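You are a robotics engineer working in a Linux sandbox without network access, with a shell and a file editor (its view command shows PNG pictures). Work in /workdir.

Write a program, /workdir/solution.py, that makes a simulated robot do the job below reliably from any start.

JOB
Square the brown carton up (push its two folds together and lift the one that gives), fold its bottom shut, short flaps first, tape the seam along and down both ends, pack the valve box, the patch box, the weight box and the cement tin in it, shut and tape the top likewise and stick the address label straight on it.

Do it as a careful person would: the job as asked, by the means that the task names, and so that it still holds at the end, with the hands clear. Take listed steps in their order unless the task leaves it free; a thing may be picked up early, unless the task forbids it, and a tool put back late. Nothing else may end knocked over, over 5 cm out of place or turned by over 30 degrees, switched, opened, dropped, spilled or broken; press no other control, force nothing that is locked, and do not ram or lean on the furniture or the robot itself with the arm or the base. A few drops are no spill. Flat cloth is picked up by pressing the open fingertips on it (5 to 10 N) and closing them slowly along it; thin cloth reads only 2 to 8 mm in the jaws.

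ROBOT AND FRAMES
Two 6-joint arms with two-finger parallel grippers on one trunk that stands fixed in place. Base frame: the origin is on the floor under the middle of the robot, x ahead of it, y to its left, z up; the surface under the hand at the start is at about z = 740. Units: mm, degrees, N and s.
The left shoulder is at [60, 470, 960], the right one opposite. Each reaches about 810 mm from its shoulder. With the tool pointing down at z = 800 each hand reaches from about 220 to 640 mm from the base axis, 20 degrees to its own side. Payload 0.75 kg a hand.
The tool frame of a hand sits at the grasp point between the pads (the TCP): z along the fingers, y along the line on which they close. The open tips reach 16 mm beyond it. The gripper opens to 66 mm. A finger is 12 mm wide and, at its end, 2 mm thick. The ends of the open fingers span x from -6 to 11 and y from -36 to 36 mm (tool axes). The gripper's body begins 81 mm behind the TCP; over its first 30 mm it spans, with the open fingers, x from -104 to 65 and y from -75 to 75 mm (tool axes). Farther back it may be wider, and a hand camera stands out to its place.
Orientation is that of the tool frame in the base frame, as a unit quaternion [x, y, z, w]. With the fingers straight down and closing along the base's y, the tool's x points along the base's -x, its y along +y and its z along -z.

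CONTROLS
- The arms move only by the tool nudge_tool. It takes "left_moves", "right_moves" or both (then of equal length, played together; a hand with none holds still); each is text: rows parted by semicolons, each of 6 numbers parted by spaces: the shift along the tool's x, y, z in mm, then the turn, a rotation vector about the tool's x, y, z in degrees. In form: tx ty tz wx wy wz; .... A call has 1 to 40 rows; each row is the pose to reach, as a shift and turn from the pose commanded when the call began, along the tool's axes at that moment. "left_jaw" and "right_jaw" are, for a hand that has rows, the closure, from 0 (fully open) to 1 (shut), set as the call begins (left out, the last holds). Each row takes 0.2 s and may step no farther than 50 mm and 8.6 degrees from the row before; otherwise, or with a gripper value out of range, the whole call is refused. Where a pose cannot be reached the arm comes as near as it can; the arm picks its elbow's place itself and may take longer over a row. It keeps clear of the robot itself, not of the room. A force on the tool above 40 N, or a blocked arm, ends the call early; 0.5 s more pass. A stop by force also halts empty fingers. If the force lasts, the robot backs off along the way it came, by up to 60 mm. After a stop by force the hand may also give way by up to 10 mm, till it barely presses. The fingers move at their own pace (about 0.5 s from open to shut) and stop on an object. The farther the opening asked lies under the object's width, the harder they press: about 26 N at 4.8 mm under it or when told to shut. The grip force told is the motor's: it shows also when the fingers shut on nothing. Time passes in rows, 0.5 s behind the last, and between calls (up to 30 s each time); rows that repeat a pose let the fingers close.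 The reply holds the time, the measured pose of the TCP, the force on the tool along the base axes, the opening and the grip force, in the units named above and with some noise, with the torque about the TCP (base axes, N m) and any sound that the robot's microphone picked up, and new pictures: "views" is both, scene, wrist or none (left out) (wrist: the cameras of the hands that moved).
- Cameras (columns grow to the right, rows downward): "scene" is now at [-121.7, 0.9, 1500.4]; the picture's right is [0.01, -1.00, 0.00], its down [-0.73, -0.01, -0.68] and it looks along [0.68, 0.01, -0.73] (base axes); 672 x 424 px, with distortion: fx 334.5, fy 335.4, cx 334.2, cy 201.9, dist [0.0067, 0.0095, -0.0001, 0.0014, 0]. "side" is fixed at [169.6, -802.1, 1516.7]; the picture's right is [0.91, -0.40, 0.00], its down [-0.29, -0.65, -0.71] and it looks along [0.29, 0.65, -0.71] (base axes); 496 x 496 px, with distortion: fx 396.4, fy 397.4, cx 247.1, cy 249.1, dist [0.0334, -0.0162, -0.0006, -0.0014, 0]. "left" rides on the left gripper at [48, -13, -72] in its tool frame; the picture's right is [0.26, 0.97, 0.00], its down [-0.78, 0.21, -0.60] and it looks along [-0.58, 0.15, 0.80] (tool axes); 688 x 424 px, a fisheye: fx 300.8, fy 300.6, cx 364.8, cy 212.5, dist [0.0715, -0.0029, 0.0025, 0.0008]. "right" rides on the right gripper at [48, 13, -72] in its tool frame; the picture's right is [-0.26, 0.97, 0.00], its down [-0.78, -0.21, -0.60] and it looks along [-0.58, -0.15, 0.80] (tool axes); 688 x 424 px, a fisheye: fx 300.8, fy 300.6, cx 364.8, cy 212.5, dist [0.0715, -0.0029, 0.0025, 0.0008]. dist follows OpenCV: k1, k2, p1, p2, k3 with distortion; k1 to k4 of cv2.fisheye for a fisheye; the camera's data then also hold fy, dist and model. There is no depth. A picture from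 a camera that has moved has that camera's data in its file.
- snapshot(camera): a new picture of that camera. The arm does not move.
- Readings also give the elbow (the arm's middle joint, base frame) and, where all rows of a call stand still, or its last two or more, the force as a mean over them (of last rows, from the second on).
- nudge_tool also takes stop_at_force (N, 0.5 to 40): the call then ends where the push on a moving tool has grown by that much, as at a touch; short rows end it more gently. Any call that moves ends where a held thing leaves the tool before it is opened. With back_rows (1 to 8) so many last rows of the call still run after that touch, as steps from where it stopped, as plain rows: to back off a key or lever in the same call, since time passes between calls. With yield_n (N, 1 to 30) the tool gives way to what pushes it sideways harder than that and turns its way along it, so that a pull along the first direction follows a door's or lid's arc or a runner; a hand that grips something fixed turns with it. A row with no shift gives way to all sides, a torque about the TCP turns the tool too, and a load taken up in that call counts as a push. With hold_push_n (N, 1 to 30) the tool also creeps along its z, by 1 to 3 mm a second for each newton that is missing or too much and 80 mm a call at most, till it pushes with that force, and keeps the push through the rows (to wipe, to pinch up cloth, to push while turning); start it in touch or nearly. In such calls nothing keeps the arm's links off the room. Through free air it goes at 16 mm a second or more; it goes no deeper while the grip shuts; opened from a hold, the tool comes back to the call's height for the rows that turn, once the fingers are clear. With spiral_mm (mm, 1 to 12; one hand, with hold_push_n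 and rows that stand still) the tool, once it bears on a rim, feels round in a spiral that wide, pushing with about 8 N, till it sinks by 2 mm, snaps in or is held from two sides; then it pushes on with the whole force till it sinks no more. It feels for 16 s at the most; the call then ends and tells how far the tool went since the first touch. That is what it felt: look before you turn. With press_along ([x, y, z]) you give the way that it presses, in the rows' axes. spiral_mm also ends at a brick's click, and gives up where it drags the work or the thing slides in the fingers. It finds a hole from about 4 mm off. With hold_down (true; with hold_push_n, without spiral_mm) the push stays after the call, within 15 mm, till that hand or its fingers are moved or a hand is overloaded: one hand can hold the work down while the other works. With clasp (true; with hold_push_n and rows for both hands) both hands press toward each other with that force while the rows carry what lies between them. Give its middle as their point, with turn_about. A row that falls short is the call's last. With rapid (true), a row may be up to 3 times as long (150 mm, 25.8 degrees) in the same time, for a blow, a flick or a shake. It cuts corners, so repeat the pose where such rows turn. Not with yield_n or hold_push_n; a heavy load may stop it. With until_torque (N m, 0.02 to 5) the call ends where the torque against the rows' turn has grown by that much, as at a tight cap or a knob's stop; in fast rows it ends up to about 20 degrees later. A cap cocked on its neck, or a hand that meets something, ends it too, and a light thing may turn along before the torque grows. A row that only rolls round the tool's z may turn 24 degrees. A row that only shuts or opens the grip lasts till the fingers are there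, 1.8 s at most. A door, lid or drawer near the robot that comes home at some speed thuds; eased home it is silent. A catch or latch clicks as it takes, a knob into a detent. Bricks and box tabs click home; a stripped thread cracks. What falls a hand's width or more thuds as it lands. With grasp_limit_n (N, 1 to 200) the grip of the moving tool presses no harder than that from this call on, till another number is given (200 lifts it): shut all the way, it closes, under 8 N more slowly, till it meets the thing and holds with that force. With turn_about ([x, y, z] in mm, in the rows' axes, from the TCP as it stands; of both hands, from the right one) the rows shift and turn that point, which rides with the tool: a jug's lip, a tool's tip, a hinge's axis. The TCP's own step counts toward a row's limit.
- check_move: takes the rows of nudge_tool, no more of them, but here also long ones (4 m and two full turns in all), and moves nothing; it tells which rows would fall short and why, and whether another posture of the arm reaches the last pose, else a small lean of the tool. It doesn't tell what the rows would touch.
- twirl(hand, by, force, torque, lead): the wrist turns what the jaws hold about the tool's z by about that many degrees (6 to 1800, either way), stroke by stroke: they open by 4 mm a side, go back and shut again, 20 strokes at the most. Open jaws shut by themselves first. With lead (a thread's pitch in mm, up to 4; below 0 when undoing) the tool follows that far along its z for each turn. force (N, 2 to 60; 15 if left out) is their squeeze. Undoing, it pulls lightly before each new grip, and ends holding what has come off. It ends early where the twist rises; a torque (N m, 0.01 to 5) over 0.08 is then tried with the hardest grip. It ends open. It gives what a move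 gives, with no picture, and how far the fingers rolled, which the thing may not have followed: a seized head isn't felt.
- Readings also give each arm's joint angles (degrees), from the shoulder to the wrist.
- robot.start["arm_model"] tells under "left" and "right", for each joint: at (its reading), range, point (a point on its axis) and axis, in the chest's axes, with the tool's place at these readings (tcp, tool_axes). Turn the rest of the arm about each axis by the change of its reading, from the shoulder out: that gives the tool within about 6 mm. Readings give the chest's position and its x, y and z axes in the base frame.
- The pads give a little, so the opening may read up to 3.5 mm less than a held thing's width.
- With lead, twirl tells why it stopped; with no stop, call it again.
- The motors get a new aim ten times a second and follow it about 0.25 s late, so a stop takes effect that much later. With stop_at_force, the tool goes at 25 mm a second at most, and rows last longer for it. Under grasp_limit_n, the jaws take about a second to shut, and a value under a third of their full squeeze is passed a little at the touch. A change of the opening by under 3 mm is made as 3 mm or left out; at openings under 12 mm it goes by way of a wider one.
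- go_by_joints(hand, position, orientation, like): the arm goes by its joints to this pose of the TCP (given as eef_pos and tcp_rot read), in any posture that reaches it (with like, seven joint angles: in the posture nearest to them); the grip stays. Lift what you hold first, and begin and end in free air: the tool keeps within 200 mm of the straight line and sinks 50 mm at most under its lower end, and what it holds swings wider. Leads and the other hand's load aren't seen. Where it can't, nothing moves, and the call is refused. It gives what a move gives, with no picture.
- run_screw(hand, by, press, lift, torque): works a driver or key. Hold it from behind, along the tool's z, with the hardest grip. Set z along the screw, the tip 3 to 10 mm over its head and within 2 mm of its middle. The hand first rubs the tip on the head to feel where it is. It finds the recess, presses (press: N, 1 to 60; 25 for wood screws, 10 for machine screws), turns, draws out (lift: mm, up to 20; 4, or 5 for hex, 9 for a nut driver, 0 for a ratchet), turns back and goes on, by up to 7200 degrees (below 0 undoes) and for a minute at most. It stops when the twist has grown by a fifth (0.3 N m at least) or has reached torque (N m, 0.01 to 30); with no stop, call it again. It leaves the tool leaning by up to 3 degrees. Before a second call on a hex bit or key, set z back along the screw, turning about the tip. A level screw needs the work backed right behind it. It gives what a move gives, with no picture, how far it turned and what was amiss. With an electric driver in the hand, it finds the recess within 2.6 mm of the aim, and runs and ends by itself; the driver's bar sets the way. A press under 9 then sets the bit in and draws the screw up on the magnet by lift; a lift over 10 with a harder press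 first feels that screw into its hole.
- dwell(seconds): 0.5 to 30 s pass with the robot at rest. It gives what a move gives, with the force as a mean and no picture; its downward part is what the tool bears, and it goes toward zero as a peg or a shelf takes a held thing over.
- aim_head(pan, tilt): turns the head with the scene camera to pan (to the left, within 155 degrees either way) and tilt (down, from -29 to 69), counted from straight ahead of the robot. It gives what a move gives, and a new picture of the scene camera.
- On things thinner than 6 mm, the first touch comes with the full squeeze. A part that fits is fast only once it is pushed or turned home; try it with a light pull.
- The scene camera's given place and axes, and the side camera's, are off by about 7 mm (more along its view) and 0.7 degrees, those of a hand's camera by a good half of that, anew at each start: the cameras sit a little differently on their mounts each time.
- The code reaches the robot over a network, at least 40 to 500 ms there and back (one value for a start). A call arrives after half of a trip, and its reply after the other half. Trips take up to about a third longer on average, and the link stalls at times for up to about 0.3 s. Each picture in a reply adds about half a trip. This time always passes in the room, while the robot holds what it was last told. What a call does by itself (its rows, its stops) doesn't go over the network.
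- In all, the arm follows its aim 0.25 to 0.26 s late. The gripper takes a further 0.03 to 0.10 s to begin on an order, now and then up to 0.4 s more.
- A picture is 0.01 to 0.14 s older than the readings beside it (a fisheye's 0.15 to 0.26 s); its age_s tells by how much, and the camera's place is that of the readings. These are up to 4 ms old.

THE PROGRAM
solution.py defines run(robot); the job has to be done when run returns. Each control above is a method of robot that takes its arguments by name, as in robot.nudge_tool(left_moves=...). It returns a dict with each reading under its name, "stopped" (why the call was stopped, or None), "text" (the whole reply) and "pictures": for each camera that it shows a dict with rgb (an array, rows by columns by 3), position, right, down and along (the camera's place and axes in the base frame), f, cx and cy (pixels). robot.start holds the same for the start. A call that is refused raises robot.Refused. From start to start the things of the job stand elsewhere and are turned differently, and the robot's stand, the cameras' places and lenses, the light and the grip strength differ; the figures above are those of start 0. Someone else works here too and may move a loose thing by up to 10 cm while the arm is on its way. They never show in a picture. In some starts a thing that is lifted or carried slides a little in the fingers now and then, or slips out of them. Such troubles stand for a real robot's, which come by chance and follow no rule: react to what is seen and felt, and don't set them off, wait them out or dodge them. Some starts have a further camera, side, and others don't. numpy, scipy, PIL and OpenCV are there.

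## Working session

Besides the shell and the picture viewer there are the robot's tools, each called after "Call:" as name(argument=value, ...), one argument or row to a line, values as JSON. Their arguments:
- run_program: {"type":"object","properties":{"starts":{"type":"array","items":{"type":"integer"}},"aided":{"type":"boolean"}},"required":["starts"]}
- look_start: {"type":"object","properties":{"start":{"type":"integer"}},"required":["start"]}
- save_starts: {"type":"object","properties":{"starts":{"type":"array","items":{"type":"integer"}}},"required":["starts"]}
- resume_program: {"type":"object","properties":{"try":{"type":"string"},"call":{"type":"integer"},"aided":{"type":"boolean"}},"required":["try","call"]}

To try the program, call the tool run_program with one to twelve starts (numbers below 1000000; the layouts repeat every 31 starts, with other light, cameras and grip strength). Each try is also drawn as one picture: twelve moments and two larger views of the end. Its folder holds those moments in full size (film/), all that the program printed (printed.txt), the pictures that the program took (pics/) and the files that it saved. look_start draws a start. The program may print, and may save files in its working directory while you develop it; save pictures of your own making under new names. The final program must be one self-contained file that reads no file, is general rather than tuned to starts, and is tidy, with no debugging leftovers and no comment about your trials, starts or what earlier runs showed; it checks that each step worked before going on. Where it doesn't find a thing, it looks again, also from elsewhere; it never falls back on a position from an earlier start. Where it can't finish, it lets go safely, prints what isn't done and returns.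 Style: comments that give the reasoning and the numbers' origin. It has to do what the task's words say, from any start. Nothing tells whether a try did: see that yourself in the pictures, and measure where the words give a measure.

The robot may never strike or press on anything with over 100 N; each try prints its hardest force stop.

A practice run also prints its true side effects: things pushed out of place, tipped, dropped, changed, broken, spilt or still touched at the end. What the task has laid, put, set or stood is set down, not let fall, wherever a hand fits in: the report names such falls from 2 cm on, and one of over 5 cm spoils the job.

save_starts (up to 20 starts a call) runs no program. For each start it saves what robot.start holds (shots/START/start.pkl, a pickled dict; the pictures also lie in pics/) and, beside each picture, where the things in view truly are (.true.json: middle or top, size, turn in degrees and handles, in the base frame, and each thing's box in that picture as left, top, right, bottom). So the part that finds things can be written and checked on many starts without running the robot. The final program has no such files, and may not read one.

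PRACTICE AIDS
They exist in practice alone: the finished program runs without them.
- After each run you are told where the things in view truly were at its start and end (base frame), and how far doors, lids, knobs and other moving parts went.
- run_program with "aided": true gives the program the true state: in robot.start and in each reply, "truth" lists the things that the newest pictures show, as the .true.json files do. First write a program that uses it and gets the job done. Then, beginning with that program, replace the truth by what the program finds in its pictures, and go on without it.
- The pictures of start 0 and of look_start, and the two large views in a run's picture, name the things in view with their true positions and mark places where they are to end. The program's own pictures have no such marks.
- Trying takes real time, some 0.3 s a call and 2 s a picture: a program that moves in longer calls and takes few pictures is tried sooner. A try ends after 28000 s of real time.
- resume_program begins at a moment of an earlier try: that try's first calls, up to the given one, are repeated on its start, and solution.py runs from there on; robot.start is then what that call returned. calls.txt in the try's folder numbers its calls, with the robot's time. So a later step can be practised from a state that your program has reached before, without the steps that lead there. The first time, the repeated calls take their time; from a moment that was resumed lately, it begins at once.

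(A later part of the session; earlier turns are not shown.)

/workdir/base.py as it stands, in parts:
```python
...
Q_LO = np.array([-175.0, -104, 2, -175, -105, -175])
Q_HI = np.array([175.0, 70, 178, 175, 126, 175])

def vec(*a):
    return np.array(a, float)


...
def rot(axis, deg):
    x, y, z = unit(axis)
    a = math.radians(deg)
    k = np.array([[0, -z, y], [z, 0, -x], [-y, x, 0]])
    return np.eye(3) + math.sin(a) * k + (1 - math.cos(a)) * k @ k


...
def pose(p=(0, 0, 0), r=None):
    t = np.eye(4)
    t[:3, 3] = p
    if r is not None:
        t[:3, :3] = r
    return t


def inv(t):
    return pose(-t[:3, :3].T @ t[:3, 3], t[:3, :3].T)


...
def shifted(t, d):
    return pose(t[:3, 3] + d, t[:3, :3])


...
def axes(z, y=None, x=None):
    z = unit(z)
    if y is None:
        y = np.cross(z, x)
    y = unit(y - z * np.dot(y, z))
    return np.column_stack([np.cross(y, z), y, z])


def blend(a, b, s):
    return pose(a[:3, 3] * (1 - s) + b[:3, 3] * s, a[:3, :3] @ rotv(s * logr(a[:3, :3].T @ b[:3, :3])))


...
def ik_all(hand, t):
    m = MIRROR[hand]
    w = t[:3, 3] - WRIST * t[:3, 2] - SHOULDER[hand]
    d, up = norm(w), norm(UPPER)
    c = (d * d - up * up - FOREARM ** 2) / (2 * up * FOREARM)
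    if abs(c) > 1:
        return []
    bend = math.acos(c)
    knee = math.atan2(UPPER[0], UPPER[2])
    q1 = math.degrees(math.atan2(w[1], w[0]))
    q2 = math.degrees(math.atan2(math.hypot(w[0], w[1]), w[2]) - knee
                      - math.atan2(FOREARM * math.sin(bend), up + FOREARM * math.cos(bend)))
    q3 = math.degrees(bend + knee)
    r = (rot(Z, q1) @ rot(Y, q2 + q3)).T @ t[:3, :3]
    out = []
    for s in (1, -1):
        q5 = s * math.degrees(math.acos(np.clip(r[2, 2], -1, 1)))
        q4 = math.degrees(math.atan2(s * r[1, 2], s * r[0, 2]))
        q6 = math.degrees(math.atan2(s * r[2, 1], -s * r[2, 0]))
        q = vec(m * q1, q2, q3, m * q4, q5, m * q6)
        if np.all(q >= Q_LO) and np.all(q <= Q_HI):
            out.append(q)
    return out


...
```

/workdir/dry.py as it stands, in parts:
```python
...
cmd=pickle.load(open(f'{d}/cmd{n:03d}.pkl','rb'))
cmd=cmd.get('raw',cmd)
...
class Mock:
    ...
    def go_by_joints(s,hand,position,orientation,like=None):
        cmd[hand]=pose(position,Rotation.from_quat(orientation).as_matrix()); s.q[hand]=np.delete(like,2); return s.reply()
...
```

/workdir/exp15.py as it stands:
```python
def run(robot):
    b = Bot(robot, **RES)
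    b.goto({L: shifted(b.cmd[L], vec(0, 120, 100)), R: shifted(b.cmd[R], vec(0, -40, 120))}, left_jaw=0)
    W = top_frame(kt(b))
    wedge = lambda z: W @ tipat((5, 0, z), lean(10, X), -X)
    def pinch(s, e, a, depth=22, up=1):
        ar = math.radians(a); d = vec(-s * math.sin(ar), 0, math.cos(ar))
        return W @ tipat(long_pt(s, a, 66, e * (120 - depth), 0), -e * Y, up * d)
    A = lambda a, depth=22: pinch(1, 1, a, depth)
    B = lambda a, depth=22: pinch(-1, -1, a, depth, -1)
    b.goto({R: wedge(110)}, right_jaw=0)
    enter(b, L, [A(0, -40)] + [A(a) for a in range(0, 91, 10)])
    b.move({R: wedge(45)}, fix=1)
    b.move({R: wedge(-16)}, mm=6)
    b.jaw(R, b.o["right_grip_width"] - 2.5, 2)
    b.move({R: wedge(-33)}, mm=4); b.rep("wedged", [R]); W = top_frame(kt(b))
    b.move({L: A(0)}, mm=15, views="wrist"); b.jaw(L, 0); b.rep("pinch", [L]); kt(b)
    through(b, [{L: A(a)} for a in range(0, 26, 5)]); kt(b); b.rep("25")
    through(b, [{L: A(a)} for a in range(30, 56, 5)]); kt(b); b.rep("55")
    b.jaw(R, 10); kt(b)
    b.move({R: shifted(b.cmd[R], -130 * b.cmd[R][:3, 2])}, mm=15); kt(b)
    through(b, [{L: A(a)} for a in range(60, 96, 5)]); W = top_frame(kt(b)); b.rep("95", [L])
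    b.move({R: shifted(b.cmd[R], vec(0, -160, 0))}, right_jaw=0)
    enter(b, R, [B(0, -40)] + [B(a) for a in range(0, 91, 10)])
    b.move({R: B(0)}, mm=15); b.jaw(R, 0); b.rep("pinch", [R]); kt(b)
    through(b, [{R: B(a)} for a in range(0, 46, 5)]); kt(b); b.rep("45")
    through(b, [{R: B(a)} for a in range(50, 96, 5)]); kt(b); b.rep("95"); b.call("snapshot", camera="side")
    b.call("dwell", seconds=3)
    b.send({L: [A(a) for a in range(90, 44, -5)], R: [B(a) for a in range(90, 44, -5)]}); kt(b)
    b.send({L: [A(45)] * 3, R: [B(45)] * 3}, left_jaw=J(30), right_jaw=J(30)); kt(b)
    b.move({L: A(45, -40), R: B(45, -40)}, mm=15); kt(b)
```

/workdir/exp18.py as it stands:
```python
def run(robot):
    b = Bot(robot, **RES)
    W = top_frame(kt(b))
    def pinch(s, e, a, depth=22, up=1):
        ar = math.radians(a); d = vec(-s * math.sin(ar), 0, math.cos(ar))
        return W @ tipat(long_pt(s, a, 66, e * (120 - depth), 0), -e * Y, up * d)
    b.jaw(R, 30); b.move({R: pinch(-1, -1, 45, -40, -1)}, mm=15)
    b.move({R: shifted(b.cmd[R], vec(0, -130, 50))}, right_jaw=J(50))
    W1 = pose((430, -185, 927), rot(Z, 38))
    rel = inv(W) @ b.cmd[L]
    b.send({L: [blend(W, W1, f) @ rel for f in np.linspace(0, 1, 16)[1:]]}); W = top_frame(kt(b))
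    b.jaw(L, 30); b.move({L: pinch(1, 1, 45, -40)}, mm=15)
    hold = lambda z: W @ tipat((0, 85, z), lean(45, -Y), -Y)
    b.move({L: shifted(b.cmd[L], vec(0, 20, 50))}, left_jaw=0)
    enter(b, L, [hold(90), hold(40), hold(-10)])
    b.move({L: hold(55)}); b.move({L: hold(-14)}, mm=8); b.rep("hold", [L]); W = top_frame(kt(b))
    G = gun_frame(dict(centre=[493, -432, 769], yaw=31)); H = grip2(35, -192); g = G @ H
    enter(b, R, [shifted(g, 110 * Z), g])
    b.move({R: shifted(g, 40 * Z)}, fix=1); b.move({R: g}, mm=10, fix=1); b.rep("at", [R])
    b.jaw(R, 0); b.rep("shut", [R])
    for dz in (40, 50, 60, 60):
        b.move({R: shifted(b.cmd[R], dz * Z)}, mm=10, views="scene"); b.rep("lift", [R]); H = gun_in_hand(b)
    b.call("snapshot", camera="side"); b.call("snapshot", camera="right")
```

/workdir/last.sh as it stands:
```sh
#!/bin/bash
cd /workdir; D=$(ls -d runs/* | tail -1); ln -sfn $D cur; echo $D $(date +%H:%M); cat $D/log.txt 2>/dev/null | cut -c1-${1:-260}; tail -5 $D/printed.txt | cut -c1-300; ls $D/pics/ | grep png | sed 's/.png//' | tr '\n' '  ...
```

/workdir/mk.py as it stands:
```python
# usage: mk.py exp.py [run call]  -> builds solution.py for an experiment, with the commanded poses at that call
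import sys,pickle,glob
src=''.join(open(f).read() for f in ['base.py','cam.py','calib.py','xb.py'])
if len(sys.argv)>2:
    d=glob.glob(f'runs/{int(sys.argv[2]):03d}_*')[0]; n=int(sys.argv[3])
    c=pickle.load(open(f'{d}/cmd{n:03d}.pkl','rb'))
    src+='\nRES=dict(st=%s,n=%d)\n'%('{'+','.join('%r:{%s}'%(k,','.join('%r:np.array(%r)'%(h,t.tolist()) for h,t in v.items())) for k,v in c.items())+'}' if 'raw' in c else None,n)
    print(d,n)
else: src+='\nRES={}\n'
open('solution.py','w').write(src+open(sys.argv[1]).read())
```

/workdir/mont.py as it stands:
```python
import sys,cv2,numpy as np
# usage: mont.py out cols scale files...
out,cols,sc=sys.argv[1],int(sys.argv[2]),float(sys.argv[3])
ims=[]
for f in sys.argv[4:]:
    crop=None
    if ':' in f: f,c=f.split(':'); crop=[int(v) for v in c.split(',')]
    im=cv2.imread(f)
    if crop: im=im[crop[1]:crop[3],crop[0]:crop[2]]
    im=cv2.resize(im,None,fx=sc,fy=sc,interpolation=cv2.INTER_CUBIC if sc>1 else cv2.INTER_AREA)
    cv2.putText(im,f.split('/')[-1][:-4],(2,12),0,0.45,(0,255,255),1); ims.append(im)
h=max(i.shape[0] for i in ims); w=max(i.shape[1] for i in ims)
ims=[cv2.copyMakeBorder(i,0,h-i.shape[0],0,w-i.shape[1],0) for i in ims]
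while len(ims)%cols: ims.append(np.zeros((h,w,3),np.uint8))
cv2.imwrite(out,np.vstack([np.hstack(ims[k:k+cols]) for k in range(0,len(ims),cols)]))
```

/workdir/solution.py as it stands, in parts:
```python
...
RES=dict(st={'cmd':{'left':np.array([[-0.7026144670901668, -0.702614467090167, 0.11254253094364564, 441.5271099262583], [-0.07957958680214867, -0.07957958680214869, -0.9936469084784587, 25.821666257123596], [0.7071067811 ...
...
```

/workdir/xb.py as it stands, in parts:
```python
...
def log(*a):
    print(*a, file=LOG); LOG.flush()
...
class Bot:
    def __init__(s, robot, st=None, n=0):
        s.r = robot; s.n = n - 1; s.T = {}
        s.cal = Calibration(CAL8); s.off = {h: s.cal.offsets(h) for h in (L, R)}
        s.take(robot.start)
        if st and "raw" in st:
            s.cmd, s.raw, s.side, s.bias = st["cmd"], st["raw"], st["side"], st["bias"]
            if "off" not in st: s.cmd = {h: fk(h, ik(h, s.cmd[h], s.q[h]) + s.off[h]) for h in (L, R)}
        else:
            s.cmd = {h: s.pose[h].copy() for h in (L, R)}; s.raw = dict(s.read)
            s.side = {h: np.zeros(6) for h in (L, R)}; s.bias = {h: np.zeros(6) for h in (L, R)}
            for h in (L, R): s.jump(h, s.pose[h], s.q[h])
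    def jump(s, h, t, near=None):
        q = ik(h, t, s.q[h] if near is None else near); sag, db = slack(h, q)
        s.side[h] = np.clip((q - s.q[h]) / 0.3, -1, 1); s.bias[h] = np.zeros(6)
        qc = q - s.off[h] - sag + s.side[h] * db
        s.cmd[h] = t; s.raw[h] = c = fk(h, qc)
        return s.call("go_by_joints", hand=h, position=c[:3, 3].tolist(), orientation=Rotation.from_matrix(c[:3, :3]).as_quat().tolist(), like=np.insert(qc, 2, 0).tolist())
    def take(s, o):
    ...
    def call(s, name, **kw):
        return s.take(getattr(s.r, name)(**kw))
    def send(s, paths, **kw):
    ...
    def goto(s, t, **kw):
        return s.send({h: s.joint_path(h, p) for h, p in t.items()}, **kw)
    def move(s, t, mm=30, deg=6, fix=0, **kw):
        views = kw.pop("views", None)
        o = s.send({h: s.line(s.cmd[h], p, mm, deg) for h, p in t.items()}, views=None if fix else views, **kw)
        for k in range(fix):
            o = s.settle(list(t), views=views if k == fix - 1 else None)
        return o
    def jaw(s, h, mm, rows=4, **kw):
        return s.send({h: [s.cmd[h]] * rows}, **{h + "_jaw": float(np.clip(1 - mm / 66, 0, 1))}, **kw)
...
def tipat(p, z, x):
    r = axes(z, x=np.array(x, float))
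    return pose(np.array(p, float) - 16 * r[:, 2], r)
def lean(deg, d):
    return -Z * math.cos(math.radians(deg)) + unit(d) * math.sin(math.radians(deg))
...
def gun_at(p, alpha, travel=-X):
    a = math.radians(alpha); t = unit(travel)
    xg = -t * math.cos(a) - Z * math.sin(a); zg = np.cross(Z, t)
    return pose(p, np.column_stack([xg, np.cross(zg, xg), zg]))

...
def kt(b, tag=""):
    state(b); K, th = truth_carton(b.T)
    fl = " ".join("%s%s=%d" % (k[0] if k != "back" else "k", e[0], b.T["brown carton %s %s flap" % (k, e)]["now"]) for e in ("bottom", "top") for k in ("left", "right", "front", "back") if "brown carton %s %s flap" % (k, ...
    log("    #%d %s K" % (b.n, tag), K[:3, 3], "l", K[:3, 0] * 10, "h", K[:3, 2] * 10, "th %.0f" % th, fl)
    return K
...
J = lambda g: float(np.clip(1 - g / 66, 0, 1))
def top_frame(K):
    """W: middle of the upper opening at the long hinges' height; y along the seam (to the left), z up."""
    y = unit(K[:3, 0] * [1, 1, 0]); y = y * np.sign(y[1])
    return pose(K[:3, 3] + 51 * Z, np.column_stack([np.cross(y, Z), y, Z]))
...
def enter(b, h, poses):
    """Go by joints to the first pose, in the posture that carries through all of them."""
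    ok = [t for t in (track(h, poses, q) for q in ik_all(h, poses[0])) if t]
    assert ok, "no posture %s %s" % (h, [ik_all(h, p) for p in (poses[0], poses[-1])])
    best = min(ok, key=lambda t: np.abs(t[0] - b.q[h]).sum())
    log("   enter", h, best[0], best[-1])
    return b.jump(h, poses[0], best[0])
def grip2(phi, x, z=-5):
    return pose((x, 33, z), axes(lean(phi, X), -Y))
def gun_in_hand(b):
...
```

View /workdir/v/a.png

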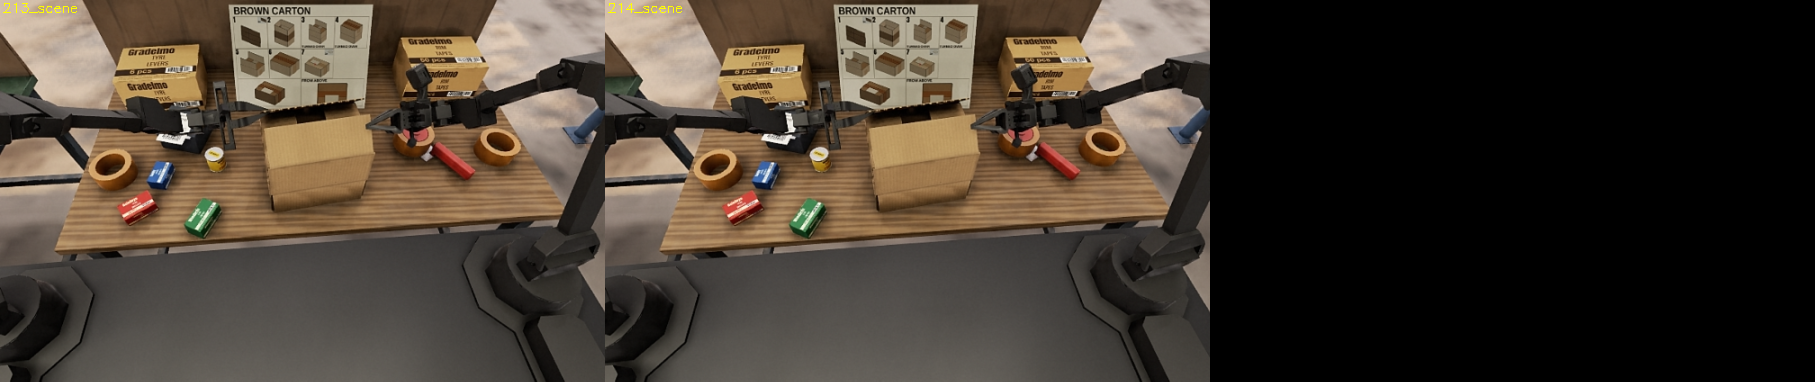

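```bash
cd /workdir && python3 - <<'E'
s=open('base.py').read()
s=s.replace("if np.all(q >= Q_LO) and np.all(q <= Q_HI):","if np.all(q >= Q_LO + np.maximum(ZERO[hand], 0)) and np.all(q <= Q_HI + np.minimum(ZERO[hand], 0)):")
s=s.replace("\n\ndef vec(","ZERO = {L: np.zeros(6), R: np.zeros(6)}\n\n\ndef vec(",1)
open('base.py','w').write(s)
s=open('xb.py').read()
s=s.replace("for h in (L, R)}\n        s.take(robot.start)","for h in (L, R)}; ZERO.update(s.off)\n        s.take(robot.start)",1)
open('xb.py','w').write(s)
s=open('exp18.py').read()
s=s.replace("b.move({R: shifted(b.cmd[R], vec(0, -130, 50))}, right_jaw=J(50))","b.move({R: shifted(b.cmd[R], vec(0, -10, 80))}, right_jaw=J(50)); b.jump(R, pose((400, -430, 950), axes(lean(30, X), -Y)))")
open('exp18.py','w').write(s)
E
python3 mk.py exp18.py 43 170 && python3 dry.py 43 170; cat /tmp/dry/log.txt | grep enter
```

```text
runs/043_start8 170
[(534, 'b.send({L: [blend(W, W1, f) @ rel for f in np.linspace(0, 1, 16)[1:]]}); W = top_frame(kt(b))')] AssertionError('path left row 11: [ 53.9  31.  104.2 170.8  45.5 -38.5] -> [ 55.8  31.4 103.3  -3.6 -44.8 137.5] at [401.4 -47.4 973.7]')
```

```bash
cd /workdir && python3 - <<'E'
a=open('exp15.py').read(); b=open('exp18.py').read()
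a=a[:a.index("    b.send({L: [A(45)] * 3")]
a=a.replace("pinch(1, 1, a, depth)","pinch(1, 1, a, depth, -1)").replace("range(60, 96, 5)","range(60, 86, 5)").replace("range(50, 96, 5)","range(50, 86, 5)").replace("range(90, 44, -5)","range(80, 44, -5)").replace("; kt(b); b.rep","; b.rep").replace('; b.call("snapshot", camera="side")','').replace(', views="wrist"','')
a=a.replace("enter(b, L, [A(0, -40)] + [A(a) for a in range(0, 91, 10)])","W1 = pose((430, -185, 927), rot(Z, 38)); enter(b, L, [A(0, -40)] + [A(a) for a in list(range(0, 91, 10)) + [70, 45]] + [blend(W, W1, f) @ inv(W) @ A(45) for f in np.linspace(0, 1, 8)])")
b=b[b.index("    b.jaw(R, 30)"):].replace("pinch(1, 1, 45, -40)","A(45, -40)")
open('exp18.py','w').write(a+b)
E
python3 mk.py exp18.py 36 134 && python3 dry.py 36 134; cat /tmp/dry/log.txt | grep enter
```

```text
runs/036_start8 134
dry ok
   enter left [ 23.9  30.9  99.3 -69.5 -67.5  45.7] [ 61.5  33.6  99.1  13.8 -43.5 -55.1]
   enter right [ -0.3  14.  130.3 -95.3 -93.8  35.5] [ 10.4  32.4 115.5 -86.4 -87.8 122. ]
   enter left [  44.8   20.9   78.6 -143.7  -48.9  -55.6] [  44.8   26.9   89.  -131.7  -36.6  -71.9]
   enter right [-11.7   7.  128.2  54.5  28.5  92.1] [-11.7  26.4 130.   98.5  23.1  43.8]
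```

Call:
resume_program(
  try="036_start8",
  call=134,
  aided=true,
)

```text
start 8: the program ran to its end; ended at 299 s after 56 calls; force stops 0; side effects: depot carton back bottom is still touched; depot carton front bottom is still touched; depot gun is still touched; picture: runs/047_start8/film.png
truly, at the start (base frame, mm): brown carton middle [393.0, -13.0, 742.0], turned -90.0 degrees; valve box middle [305.0, 192.0, 761.0], turned -29.0 degrees; brown carton inside top [349.0, -13.0, 828.0], turned -90.0 degrees; patch box middle [346.0, 364.0, 756.0], turned -57.0 degrees; weight box middle [446.0, 322.0, 757.0], turned -13.0 degrees; cement tin middle [467.0, 173.0, 766.0], turned -117.0 degrees; address label middle [568.0, 277.0, 815.0], turned -107.0 degrees; brown carton left wall middle [394.0, 22.0, 749.0], turned to 2.0 degrees (shut 90.0, open 0.0); brown carton left bottom flap middle [304.0, 23.0, 749.0], turned to 0.0 degrees (shut 90.0, open 0.0); brown carton front bottom flap middle [300.0, -12.0, 742.0], turned to 0.0 degrees (shut 90.0, open 0.0); brown carton left top flap middle [484.0, 21.0, 749.0], turned to 0.0 degrees (shut 90.0, open 0.0); brown carton front top flap middle [487.0, -14.0, 742.0], turned to 0.0 degrees (shut 90.0, open 0.0); brown carton back wall middle [392.0, -183.0, 752.0], turned to 178.0 degrees (shut 90.0, open 0.0); brown carton back bottom flap middle [298.0, -182.0, 752.0], turned to 0.0 degrees (shut 90.0, open 0.0); spare tape roll middle [470.0, 450.0, 764.0], turned -90.0 degrees; brown carton back top flap middle [486.0, -184.0, 752.0], turned to 0.0 degrees (shut 90.0, open 0.0)
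truly, at the end (base frame, mm): brown carton middle [355.0, -241.0, 876.0], turned -53.0 degrees; valve box middle [299.0, 193.0, 761.0], turned -28.0 degrees; brown carton inside top [424.0, -188.0, 921.0], turned -53.0 degrees; patch box middle [346.0, 364.0, 756.0], turned -57.0 degrees; weight box middle [446.0, 322.0, 757.0], turned -13.0 degrees; cement tin middle [482.0, 173.0, 766.0], turned -120.0 degrees; address label middle [568.0, 277.0, 815.0], turned -107.0 degrees; brown carton left bottom flap middle [377.0, -127.0, 923.0], turned to 89.8 degrees (shut 90.0, open 0.0); brown carton left wall middle [351.0, -92.0, 876.0], turned to 88.9 degrees (shut 90.0, open 0.0); red tape gun middle [492.0, -435.0, 962.0], turned 32.0 degrees; brown carton front bottom flap middle [389.0, -215.0, 927.0], turned to 90.0 degrees (shut 90.0, open 0.0); brown carton back bottom flap middle [460.0, -164.0, 927.0], turned to 90.0 degrees (shut 90.0, open 0.0); brown carton back wall middle [495.0, -138.0, 876.0], turned to 91.1 degrees (shut 90.0, open 0.0); brown carton left top flap middle [351.0, -92.0, 787.0], turned to -0.1 degrees (shut 90.0, open 0.0); brown carton right bottom flap middle [473.0, -252.0, 923.0], turned to 89.8 degrees (shut 90.0, open 0.0); brown carton front top flap middle [355.0, -240.0, 783.0], turned to 0.9 degrees (shut 90.0, open 0.0)
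truly, parts that move: brown carton left wall turns from 90 (shut) to 0 (open) degrees: 2 at the start, 2 to 88.9 on the way, 88.9 at the end; brown carton left bottom flap turns from 90 (shut) to 0 (open) degrees: 0 at the start, 0 to 92.9 on the way, 89.8 at the end; brown carton front bottom flap turns from 90 (shut) to 0 (open) degrees: 0 at the start, -1.4 to 90 on the way, 90 at the end; brown carton left top flap turns from 90 (shut) to 0 (open) degrees: 0 at the start, -0.1 to 0 on the way, -0.1 at the end; brown carton front top flap turns from 90 (shut) to 0 (open) degrees: 0 at the start, 0 to 2.1 on the way, 0.9 at the end; brown carton back wall turns from 90 (shut) to 0 (open) degrees: 178 at the start, 91.1 to 178 on the way, 91.1 at the end; brown carton back bottom flap turns from 90 (shut) to 0 (open) degrees: 0 at the start, -0.6 to 90 on the way, 90 at the end; brown carton back top flap turns from 90 (shut) to 0 (open) degrees: 0 at the start, -0.2 to 1.5 on the way, 1 at the end
```

```bash
cd /workdir && ./last.sh | tail -22 && python3 mont.py v/a.png 3 0.9 $(ls cur/pics/*.png | tail -3)
```

```text
    #160  K [409.5 -93.  876.6] l [-1.1  9.9 -0. ] h [  0.  -0. -10.] th 88 lb=88 rb=89 fb=0 kb=78 lt=0 kt=0
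#161 45 l at [424.1  24.  942.6] err [2.2 0.3 9.6] [-1.6  0.9  0.3] F [0.1, 0.7, 10.0] w 3.6 21.4
#161 45 r at [ 382.2 -210.7  974.9] err [-1.5  0.1  0.9] [ 0.  -0.8  0.4] F [-11.1, -2.9, 6.0] w 2.6 22.0
#162 95 l at [424.5  24.  942.4] err [2.6 0.4 9.5] [-1.6  0.9  0.5] F [0.5, 0.2, 10.3] w 3.6 22.1
#162 95 r at [ 402.  -209.2  937.9] err [-0.6 -0.6  4.8] [ 0.3 -1.8  0.4] F [-11.7, -4.5, 9.2] w 2.6 22.1
    #165  K [409.5 -93.  876.2] l [-1.2  9.9 -0. ] h [ -0.  -0. -10.] th 88 lb=88 rb=88 fb=45 kb=45 lt=0 rt=0
    #171  K [ 424.7 -189.   876.1] l [-6.  8.  0.] h [ -0.   0. -10.] th 89 lb=88 rb=88 fb=44 kb=45 lt=0
   enter left [  64.8   34.6   56.1  -11.9   45.6 -163.1] [  64.8   38.3   68.9  -17.4   29.5 -156.2]
#177 hold l at [ 367.4 -116.6  949.7] err [ 0.9 -4.3 25.3] [-2.6 -1.6 -0.4] F [3.8, -8.2, 14.5] w 65.7 0.4
    #178  K [ 424.7 -189.5  876.2] l [-6.  8.  0.] h [ -0.   0. -10.] th 89 lb=89 rb=89 fb=85 kb=86 lt=0 ft=0
   enter right [-11.7   7.  128.2  54.5  28.5  92.1] [-11.7  26.4 130.   98.5  23.1  43.8]
#183 at r at [ 460.  -472.1  763.6] err [ 1.3  0.9 -0.4] [ 0.3 -0.1 -0.1] F [-7.9, 2.4, 5.3] w 50.5 0.1
#184 shut r at [ 461.2 -471.5  764. ] err [2.5 1.5 0. ] [ 0.4 -0.5  0.2] F [-5.9, -0.1, 5.6] w 21.8 22.3
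#185 lift r at [ 456.3 -472.5  800.5] err [-2.4  0.5 -3.5] [-0.1  0.4  0.2] F [11.5, -1.9, -10.8] w 21.8 21.6
   gun phi 45.7 slip 0.5 tcp in gun [-192.    35.4   -6.3] tilt 11
#186 lift r at [ 457.3 -472.3  849.5] err [-1.4  0.8 -4.5] [0.  0.5 0.3] F [2.8, 1.2, -12.5] w 21.8 21.7
   gun phi 48.9 slip 1.1 tcp in gun [-192.5   36.6   -7.2] tilt 14
#187 lift r at [ 457.  -474.   909.9] err [-1.7 -1.  -4.1] [-0.2  0.6  0.6] F [2.7, -0.7, -12.2] w 21.8 22.4
   gun phi 48.6 slip 0.9 tcp in gun [-192.7   36.8   -6.9] tilt 14
#188 lift r at [ 455.6 -474.2  968.5] err [-3.1 -1.2 -5.5] [-0.4  0.9  0.7] F [1.7, 1.1, -13.3] w 21.8 22.2
   gun phi 48.3 slip 0.3 tcp in gun [-193.2   36.7   -6.4] tilt 15
172_scene 174_scene 183_scene 186_scene 190_scene 192_scene 194_scene 199_scene 204_scene 211_scene 218_scene 225_scene 226_scene 227_scene 228_scene 229_side 230_right 
```

View /workdir/v/a.png

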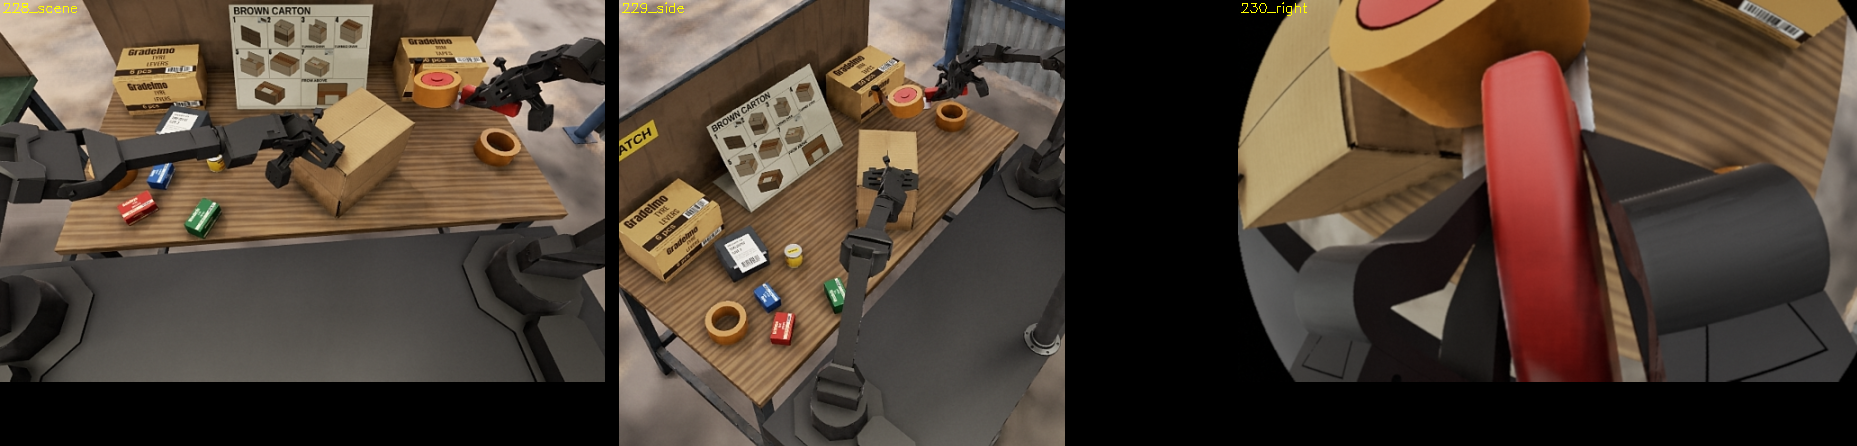

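```bash
cd /workdir
cat > exp19.py <<'E'
def run(robot):
    b = Bot(robot, **RES)
    W = top_frame(kt(b)); H = grip2(48.5, -192.5, -6.5)
    P = lambda s, z, beta: W @ gun_at((0, s, z), beta, Y) @ H
    def rep(tag):
        g = inv(W) @ b.pose[R] @ inv(H)
        log("#%d %s roller" % (b.n, tag), g[:3, 3], "beta %.0f" % math.degrees(math.atan2(-g[2, 0], -g[1, 0])), "F", W[:3, :3].T @ b.o["right_ft_force"], b.o["right_grip_width"])
    path = [P(-200, -50, 95), P(-135, -50, 95), P(-135, 12, 95), P(-60, 12, 80), P(0, 12, 65), P(60, 12, 50), P(135, 12, 38), P(135, -50, 38), P(135, -50, 58)]
    b.move({R: shifted(b.cmd[R], 120 * Z)})
    enter(b, R, [P(-220, 20, 95)] + path)
    b.move({R: P(-165, -50, 95)}, fix=2, views="scene"); rep("start"); gun_in_hand(b)
    for s in (-140, -130, -120):
        b.move({R: P(s, -50, 95)}, mm=4); rep("in")
    kt(b); gun_in_hand(b); log(list(b.T))
    for z in (-30, -10):
        b.move({R: P(-120, z, 95)}, mm=6); rep("up")
    b.send({R: [P(-122 - 2 * math.cos(a), 2 * math.sin(a), 95) for a in np.linspace(0, 1.57, 4)] + [P(s, 4, 95) for s in range(-115, -89, 6)]}); rep("corner"); kt(b); gun_in_hand(b)
    b.call("snapshot", camera="side")
    b.move({R: P(-30, 4, 90)}, mm=8); rep("top"); kt(b); gun_in_hand(b); log(list(b.T))
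    b.call("snapshot", camera="side"); b.call("snapshot", camera="left")
E
python3 mk.py exp19.py 47 190 && python3 dry.py 47 190; cat /tmp/dry/log.txt | grep enter
```

```text
runs/047_start8 190
dry ok
   enter right [ -2.7  16.2  63.5  30.2  71.  -40.5] [ 78.3  17.4  81.  -51.1  70.8  41.7]
```

Call:
resume_program(
  try="047_start8",
  call=190,
  aided=true,
)

```text
start 8: the program ran to its end; ended at 322 s after 19 calls; force stops 0; side effects: depot carton back bottom is still touched; depot carton front bottom is still touched; depot gun is still touched; picture: runs/048_start8/film.png
truly, at the start (base frame, mm): brown carton middle [393.0, -13.0, 742.0], turned -90.0 degrees; valve box middle [305.0, 192.0, 761.0], turned -29.0 degrees; brown carton inside top [349.0, -13.0, 828.0], turned -90.0 degrees; patch box middle [346.0, 364.0, 756.0], turned -57.0 degrees; weight box middle [446.0, 322.0, 757.0], turned -13.0 degrees; cement tin middle [467.0, 173.0, 766.0], turned -117.0 degrees; address label middle [568.0, 277.0, 815.0], turned -107.0 degrees; brown carton left wall middle [394.0, 22.0, 749.0], turned to 2.0 degrees (shut 90.0, open 0.0); brown carton left bottom flap middle [304.0, 23.0, 749.0], turned to 0.0 degrees (shut 90.0, open 0.0); brown carton front bottom flap middle [300.0, -12.0, 742.0], turned to 0.0 degrees (shut 90.0, open 0.0); brown carton left top flap middle [484.0, 21.0, 749.0], turned to 0.0 degrees (shut 90.0, open 0.0); brown carton front top flap middle [487.0, -14.0, 742.0], turned to 0.0 degrees (shut 90.0, open 0.0); brown carton back wall middle [392.0, -183.0, 752.0], turned to 178.0 degrees (shut 90.0, open 0.0); brown carton back bottom flap middle [298.0, -182.0, 752.0], turned to 0.0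 degrees (shut 90.0, open 0.0); spare tape roll middle [470.0, 450.0, 764.0], turned -90.0 degrees; brown carton back top flap middle [486.0, -184.0, 752.0], turned to 0.0 degrees (shut 90.0, open 0.0)
truly, at the end (base frame, mm): brown carton middle [322.0, -196.0, 876.0], turned -53.0 degrees; valve box middle [299.0, 193.0, 761.0], turned -28.0 degrees; brown carton inside top [391.0, -144.0, 921.0], turned -53.0 degrees; patch box middle [346.0, 364.0, 756.0], turned -57.0 degrees; weight box middle [446.0, 322.0, 757.0], turned -13.0 degrees; cement tin middle [482.0, 173.0, 766.0], turned -120.0 degrees; address label middle [568.0, 277.0, 815.0], turned -107.0 degrees; brown carton left bottom flap middle [343.0, -83.0, 923.0], turned to 89.8 degrees (shut 90.0, open 0.0); brown carton front bottom flap middle [356.0, -170.0, 927.0], turned to 90.1 degrees (shut 90.0, open 0.0); brown carton back bottom flap middle [428.0, -120.0, 927.0], turned to 90.1 degrees (shut 90.0, open 0.0); red tape gun middle [480.0, -277.0, 1059.0], turned -71.0 degrees; brown carton left wall middle [318.0, -48.0, 876.0], turned to 88.7 degrees (shut 90.0, open 0.0); brown carton right bottom flap middle [440.0, -207.0, 923.0], turned to 89.8 degrees (shut 90.0, open 0.0); brown carton back wall middle [462.0, -94.0, 876.0], turned to 91.3 degrees (shut 90.0, open 0.0); brown carton right wall middle [466.0, -242.0, 876.0], turned to 88.7 degrees (shut 90.0, open 0.0); brown carton left top flap middle [318.0, -48.0, 787.0], turned to -0.1 degrees (shut 90.0, open 0.0)
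truly, parts that move: brown carton left wall turns from 90 (shut) to 0 (open) degrees: 2 at the start, 2 to 88.9 on the way, 88.7 at the end; brown carton left bottom flap turns from 90 (shut) to 0 (open) degrees: 0 at the start, 0 to 92.9 on the way, 89.8 at the end; brown carton front bottom flap turns from 90 (shut) to 0 (open) degrees: 0 at the start, -1.4 to 90.3 on the way, 90.1 at the end; brown carton left top flap turns from 90 (shut) to 0 (open) degrees: 0 at the start, -0.1 to 0 on the way, -0.1 at the end; brown carton front top flap turns from 90 (shut) to 0 (open) degrees: 0 at the start, 0 to 2.1 on the way, 1.5 at the end; brown carton back wall turns from 90 (shut) to 0 (open) degrees: 178 at the start, 91.1 to 178 on the way, 91.3 at the end; brown carton back bottom flap turns from 90 (shut) to 0 (open) degrees: 0 at the start, -0.6 to 90.3 on the way, 90.1 at the end; brown carton back top flap turns from 90 (shut) to 0 (open) degrees: 0 at the start, -0.2 to 1.5 on the way, 1 at the end
```

```bash
cd /workdir && ./last.sh 400 | tail -32 && python3 mont.py v/a.png 3 0.9 $(ls cur/pics/*.png | tail -6)
```

```text
runs/048_start8 20:46
    #191  K [ 424.8 -189.4  876.2] l [-6.1  8.   0. ] h [ -0.   0. -10.] th 89 lb=89 rb=89 fb=90 kb=90 lt=0 ft=0
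   enter right [ -2.7  16.2  63.5  30.2  71.  -40.5] [ 78.3  17.4  81.  -51.1  70.8  41.7]
#196 start roller [   1.7 -162.8  -48.9] beta 95 F [  3.   -2.7 -10.6] 21.8
   gun phi 50.9 slip 0.2 tcp in gun [-203.2   29.9  -10.5] tilt 93
#197 in roller [  -1.5 -138.2  -50.5] beta 95 F [ 13.9 -10.3  -1.2] 21.8
#198 in roller [  -1.6 -134.7  -52.3] beta 94 F [15.5 -9.8 -0.5] 21.8
#199 in roller [  -1.5 -130.1  -51.2] beta 93 F [ 14.3 -12.1  -0.9] 21.8
    #200  K [ 424.9 -189.3  876.1] l [-6.1  8.   0. ] h [ -0.   0. -10.] th 89 lb=89 rb=89 fb=90 kb=90 lt=0
   gun phi 51.1 slip 1.5 tcp in gun [-202.6   31.1  -10.6] tilt 93
['brown carton', 'valve box', 'brown carton inside', 'patch box', 'weight box', 'cement tin', 'address label', 'brown carton left bottom flap', 'brown carton left wall', 'red tape gun', 'brown carton front bottom flap', 'brown carton back bottom flap', 'brown carton back wall', 'brown carton left top flap', 'brown carton right bottom flap', 'brown carton right wall']
#201 up roller [  -4.1 -128.6  -33.5] beta 93 F [  1.3  -4.1 -12.4] 22.1
#202 up roller [  -3.4 -127.8  -12.9] beta 93 F [  2.1  -3.9 -12.2] 22.1
  #203 ['heard: rip']
#203 corner roller [  -4.5 -108.6    0.4] beta 92 F [ 13.9 -13.4   2.6] 23.1
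    #204  K [ 422.4 -185.9  879.9] l [-6.   8.  -0.3] h [  0.2  -0.2 -10. ] th 89 lb=90 rb=90 fb=90 kb=90 lt=0 ft=0
   gun phi 50.5 slip 5.9 tcp in gun [-204.3   34.2  -10.7] tilt 92
#206 top roller [ -3.9 -51.8  -2. ] beta 87 F [15.1 -7.2  1.3] 26.4
    #207  K [ 392.  -145.   876.1] l [-6.1  7.9  0. ] h [ -0.   0. -10.] th 89 lb=89 rb=89 fb=90 kb=90 lt=0
   gun phi 46.5 slip 8.7 tcp in gun [-207.2   39.   -10.7] tilt 84
['brown carton', 'valve box', 'brown carton inside', 'patch box', 'weight box', 'cement tin', 'address label', 'brown carton left bottom flap', 'brown carton front bottom flap', 'brown carton back bottom flap', 'red tape gun', 'brown carton left wall', 'brown carton right bottom flap', 'brown carton back wall', 'brown carton right wall', 'brown carton left top flap']
236_right 237_scene 242_scene 246_scene 250_scene 251_side 253_scene 254_side 255_left 
```

View /workdir/v/a.png

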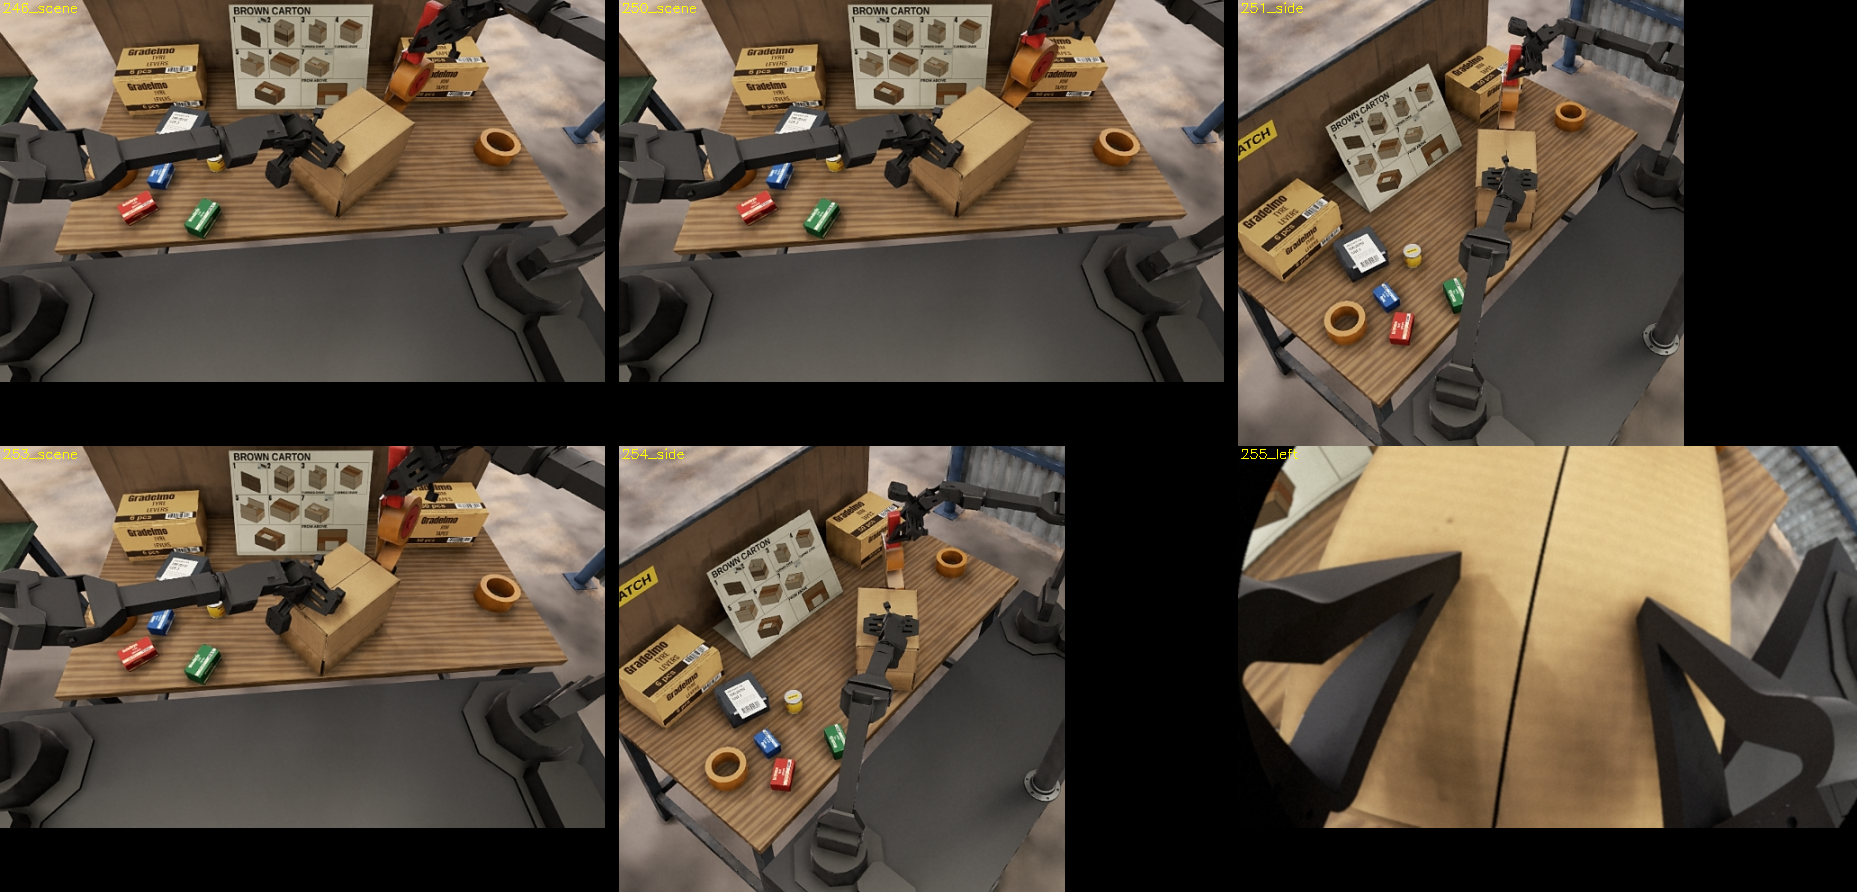

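```bash
cd /workdir
cat > exp20.py <<'E'
def run(robot):
    b = Bot(robot, **RES)
    W = top_frame(kt(b)); H = gun_in_hand(b); b.call("snapshot", camera="right")
    P = lambda s, z, beta: W @ gun_at((0, s, z), beta, Y) @ H
    def rep(tag, pic=False):
        g = inv(W) @ b.pose[R] @ inv(H)
        log("#%d %s roller" % (b.n, tag), g[:3, 3], "beta %.0f" % math.degrees(math.atan2(-g[2, 0], -g[1, 0])), "F", W[:3, :3].T @ b.o["right_ft_force"], b.o["right_grip_width"])
        if pic:
            kt(b); H2 = gun_in_hand(b); log("      true roller", (inv(W) @ b.pose[R] @ inv(H2))[:3, 3]); b.call("snapshot", camera="side")
    hold = lambda y, z: W @ tipat((0, y, z), lean(50, -Y), -Y)
    b.move({L: hold(85, 50)}, mm=10); b.move({L: hold(0, 55)}); b.move({L: hold(0, -18)}, mm=8); b.rep("hold", [L])
    b.move({R: P(-160, -50, 95)}); b.move({R: P(-124, -50, 95)}, mm=4); rep("in")
    for z in (-30, -10, 5, 18):
        b.move({R: P(-124, z, 95)}, mm=6); rep("up")
    rep("", True)
    b.send({R: [P(-116, 18, 95), P(-108, 14, 95), P(-100, 8, 95), P(-92, 2, 95), P(-84, 2, 95)]}); rep("corner", True)
    b.move({R: P(-60, 2, 92)}, mm=8); rep("top", True)
    side = lambda z: W @ tipat((62, 50, z), lean(50, vec(-1, -0.6, 0)), vec(-1, -0.6, 0))
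    b.move({L: hold(30, 60)}, mm=15, left_jaw=1); kt(b); b.goto({L: side(50)}); b.move({L: side(-18)}, mm=8); b.rep("side", [L])
    b.move({R: P(20, 2, 65)}, mm=8, deg=2); rep("top", True)
    b.move({R: P(100, 2, 40)}, mm=8, deg=2); rep("top", True)
E
python3 mk.py exp20.py 48 196 && python3 dry.py 48 196; cat /tmp/dry/log.txt | grep enter
```

```text
runs/048_start8 196
[(534, 'b.move({L: hold(85, 50)}, mm=10); b.move({L: hold(0, 55)}); b.move({L: hold(0, -18)}, mm=8); b.rep("hold", [L]')] AssertionError('path left row 2: [  63.9   48.    41.5  -12.8   41.7 -163.2] -> None at [ 417.4 -179.7  992.5]')
```

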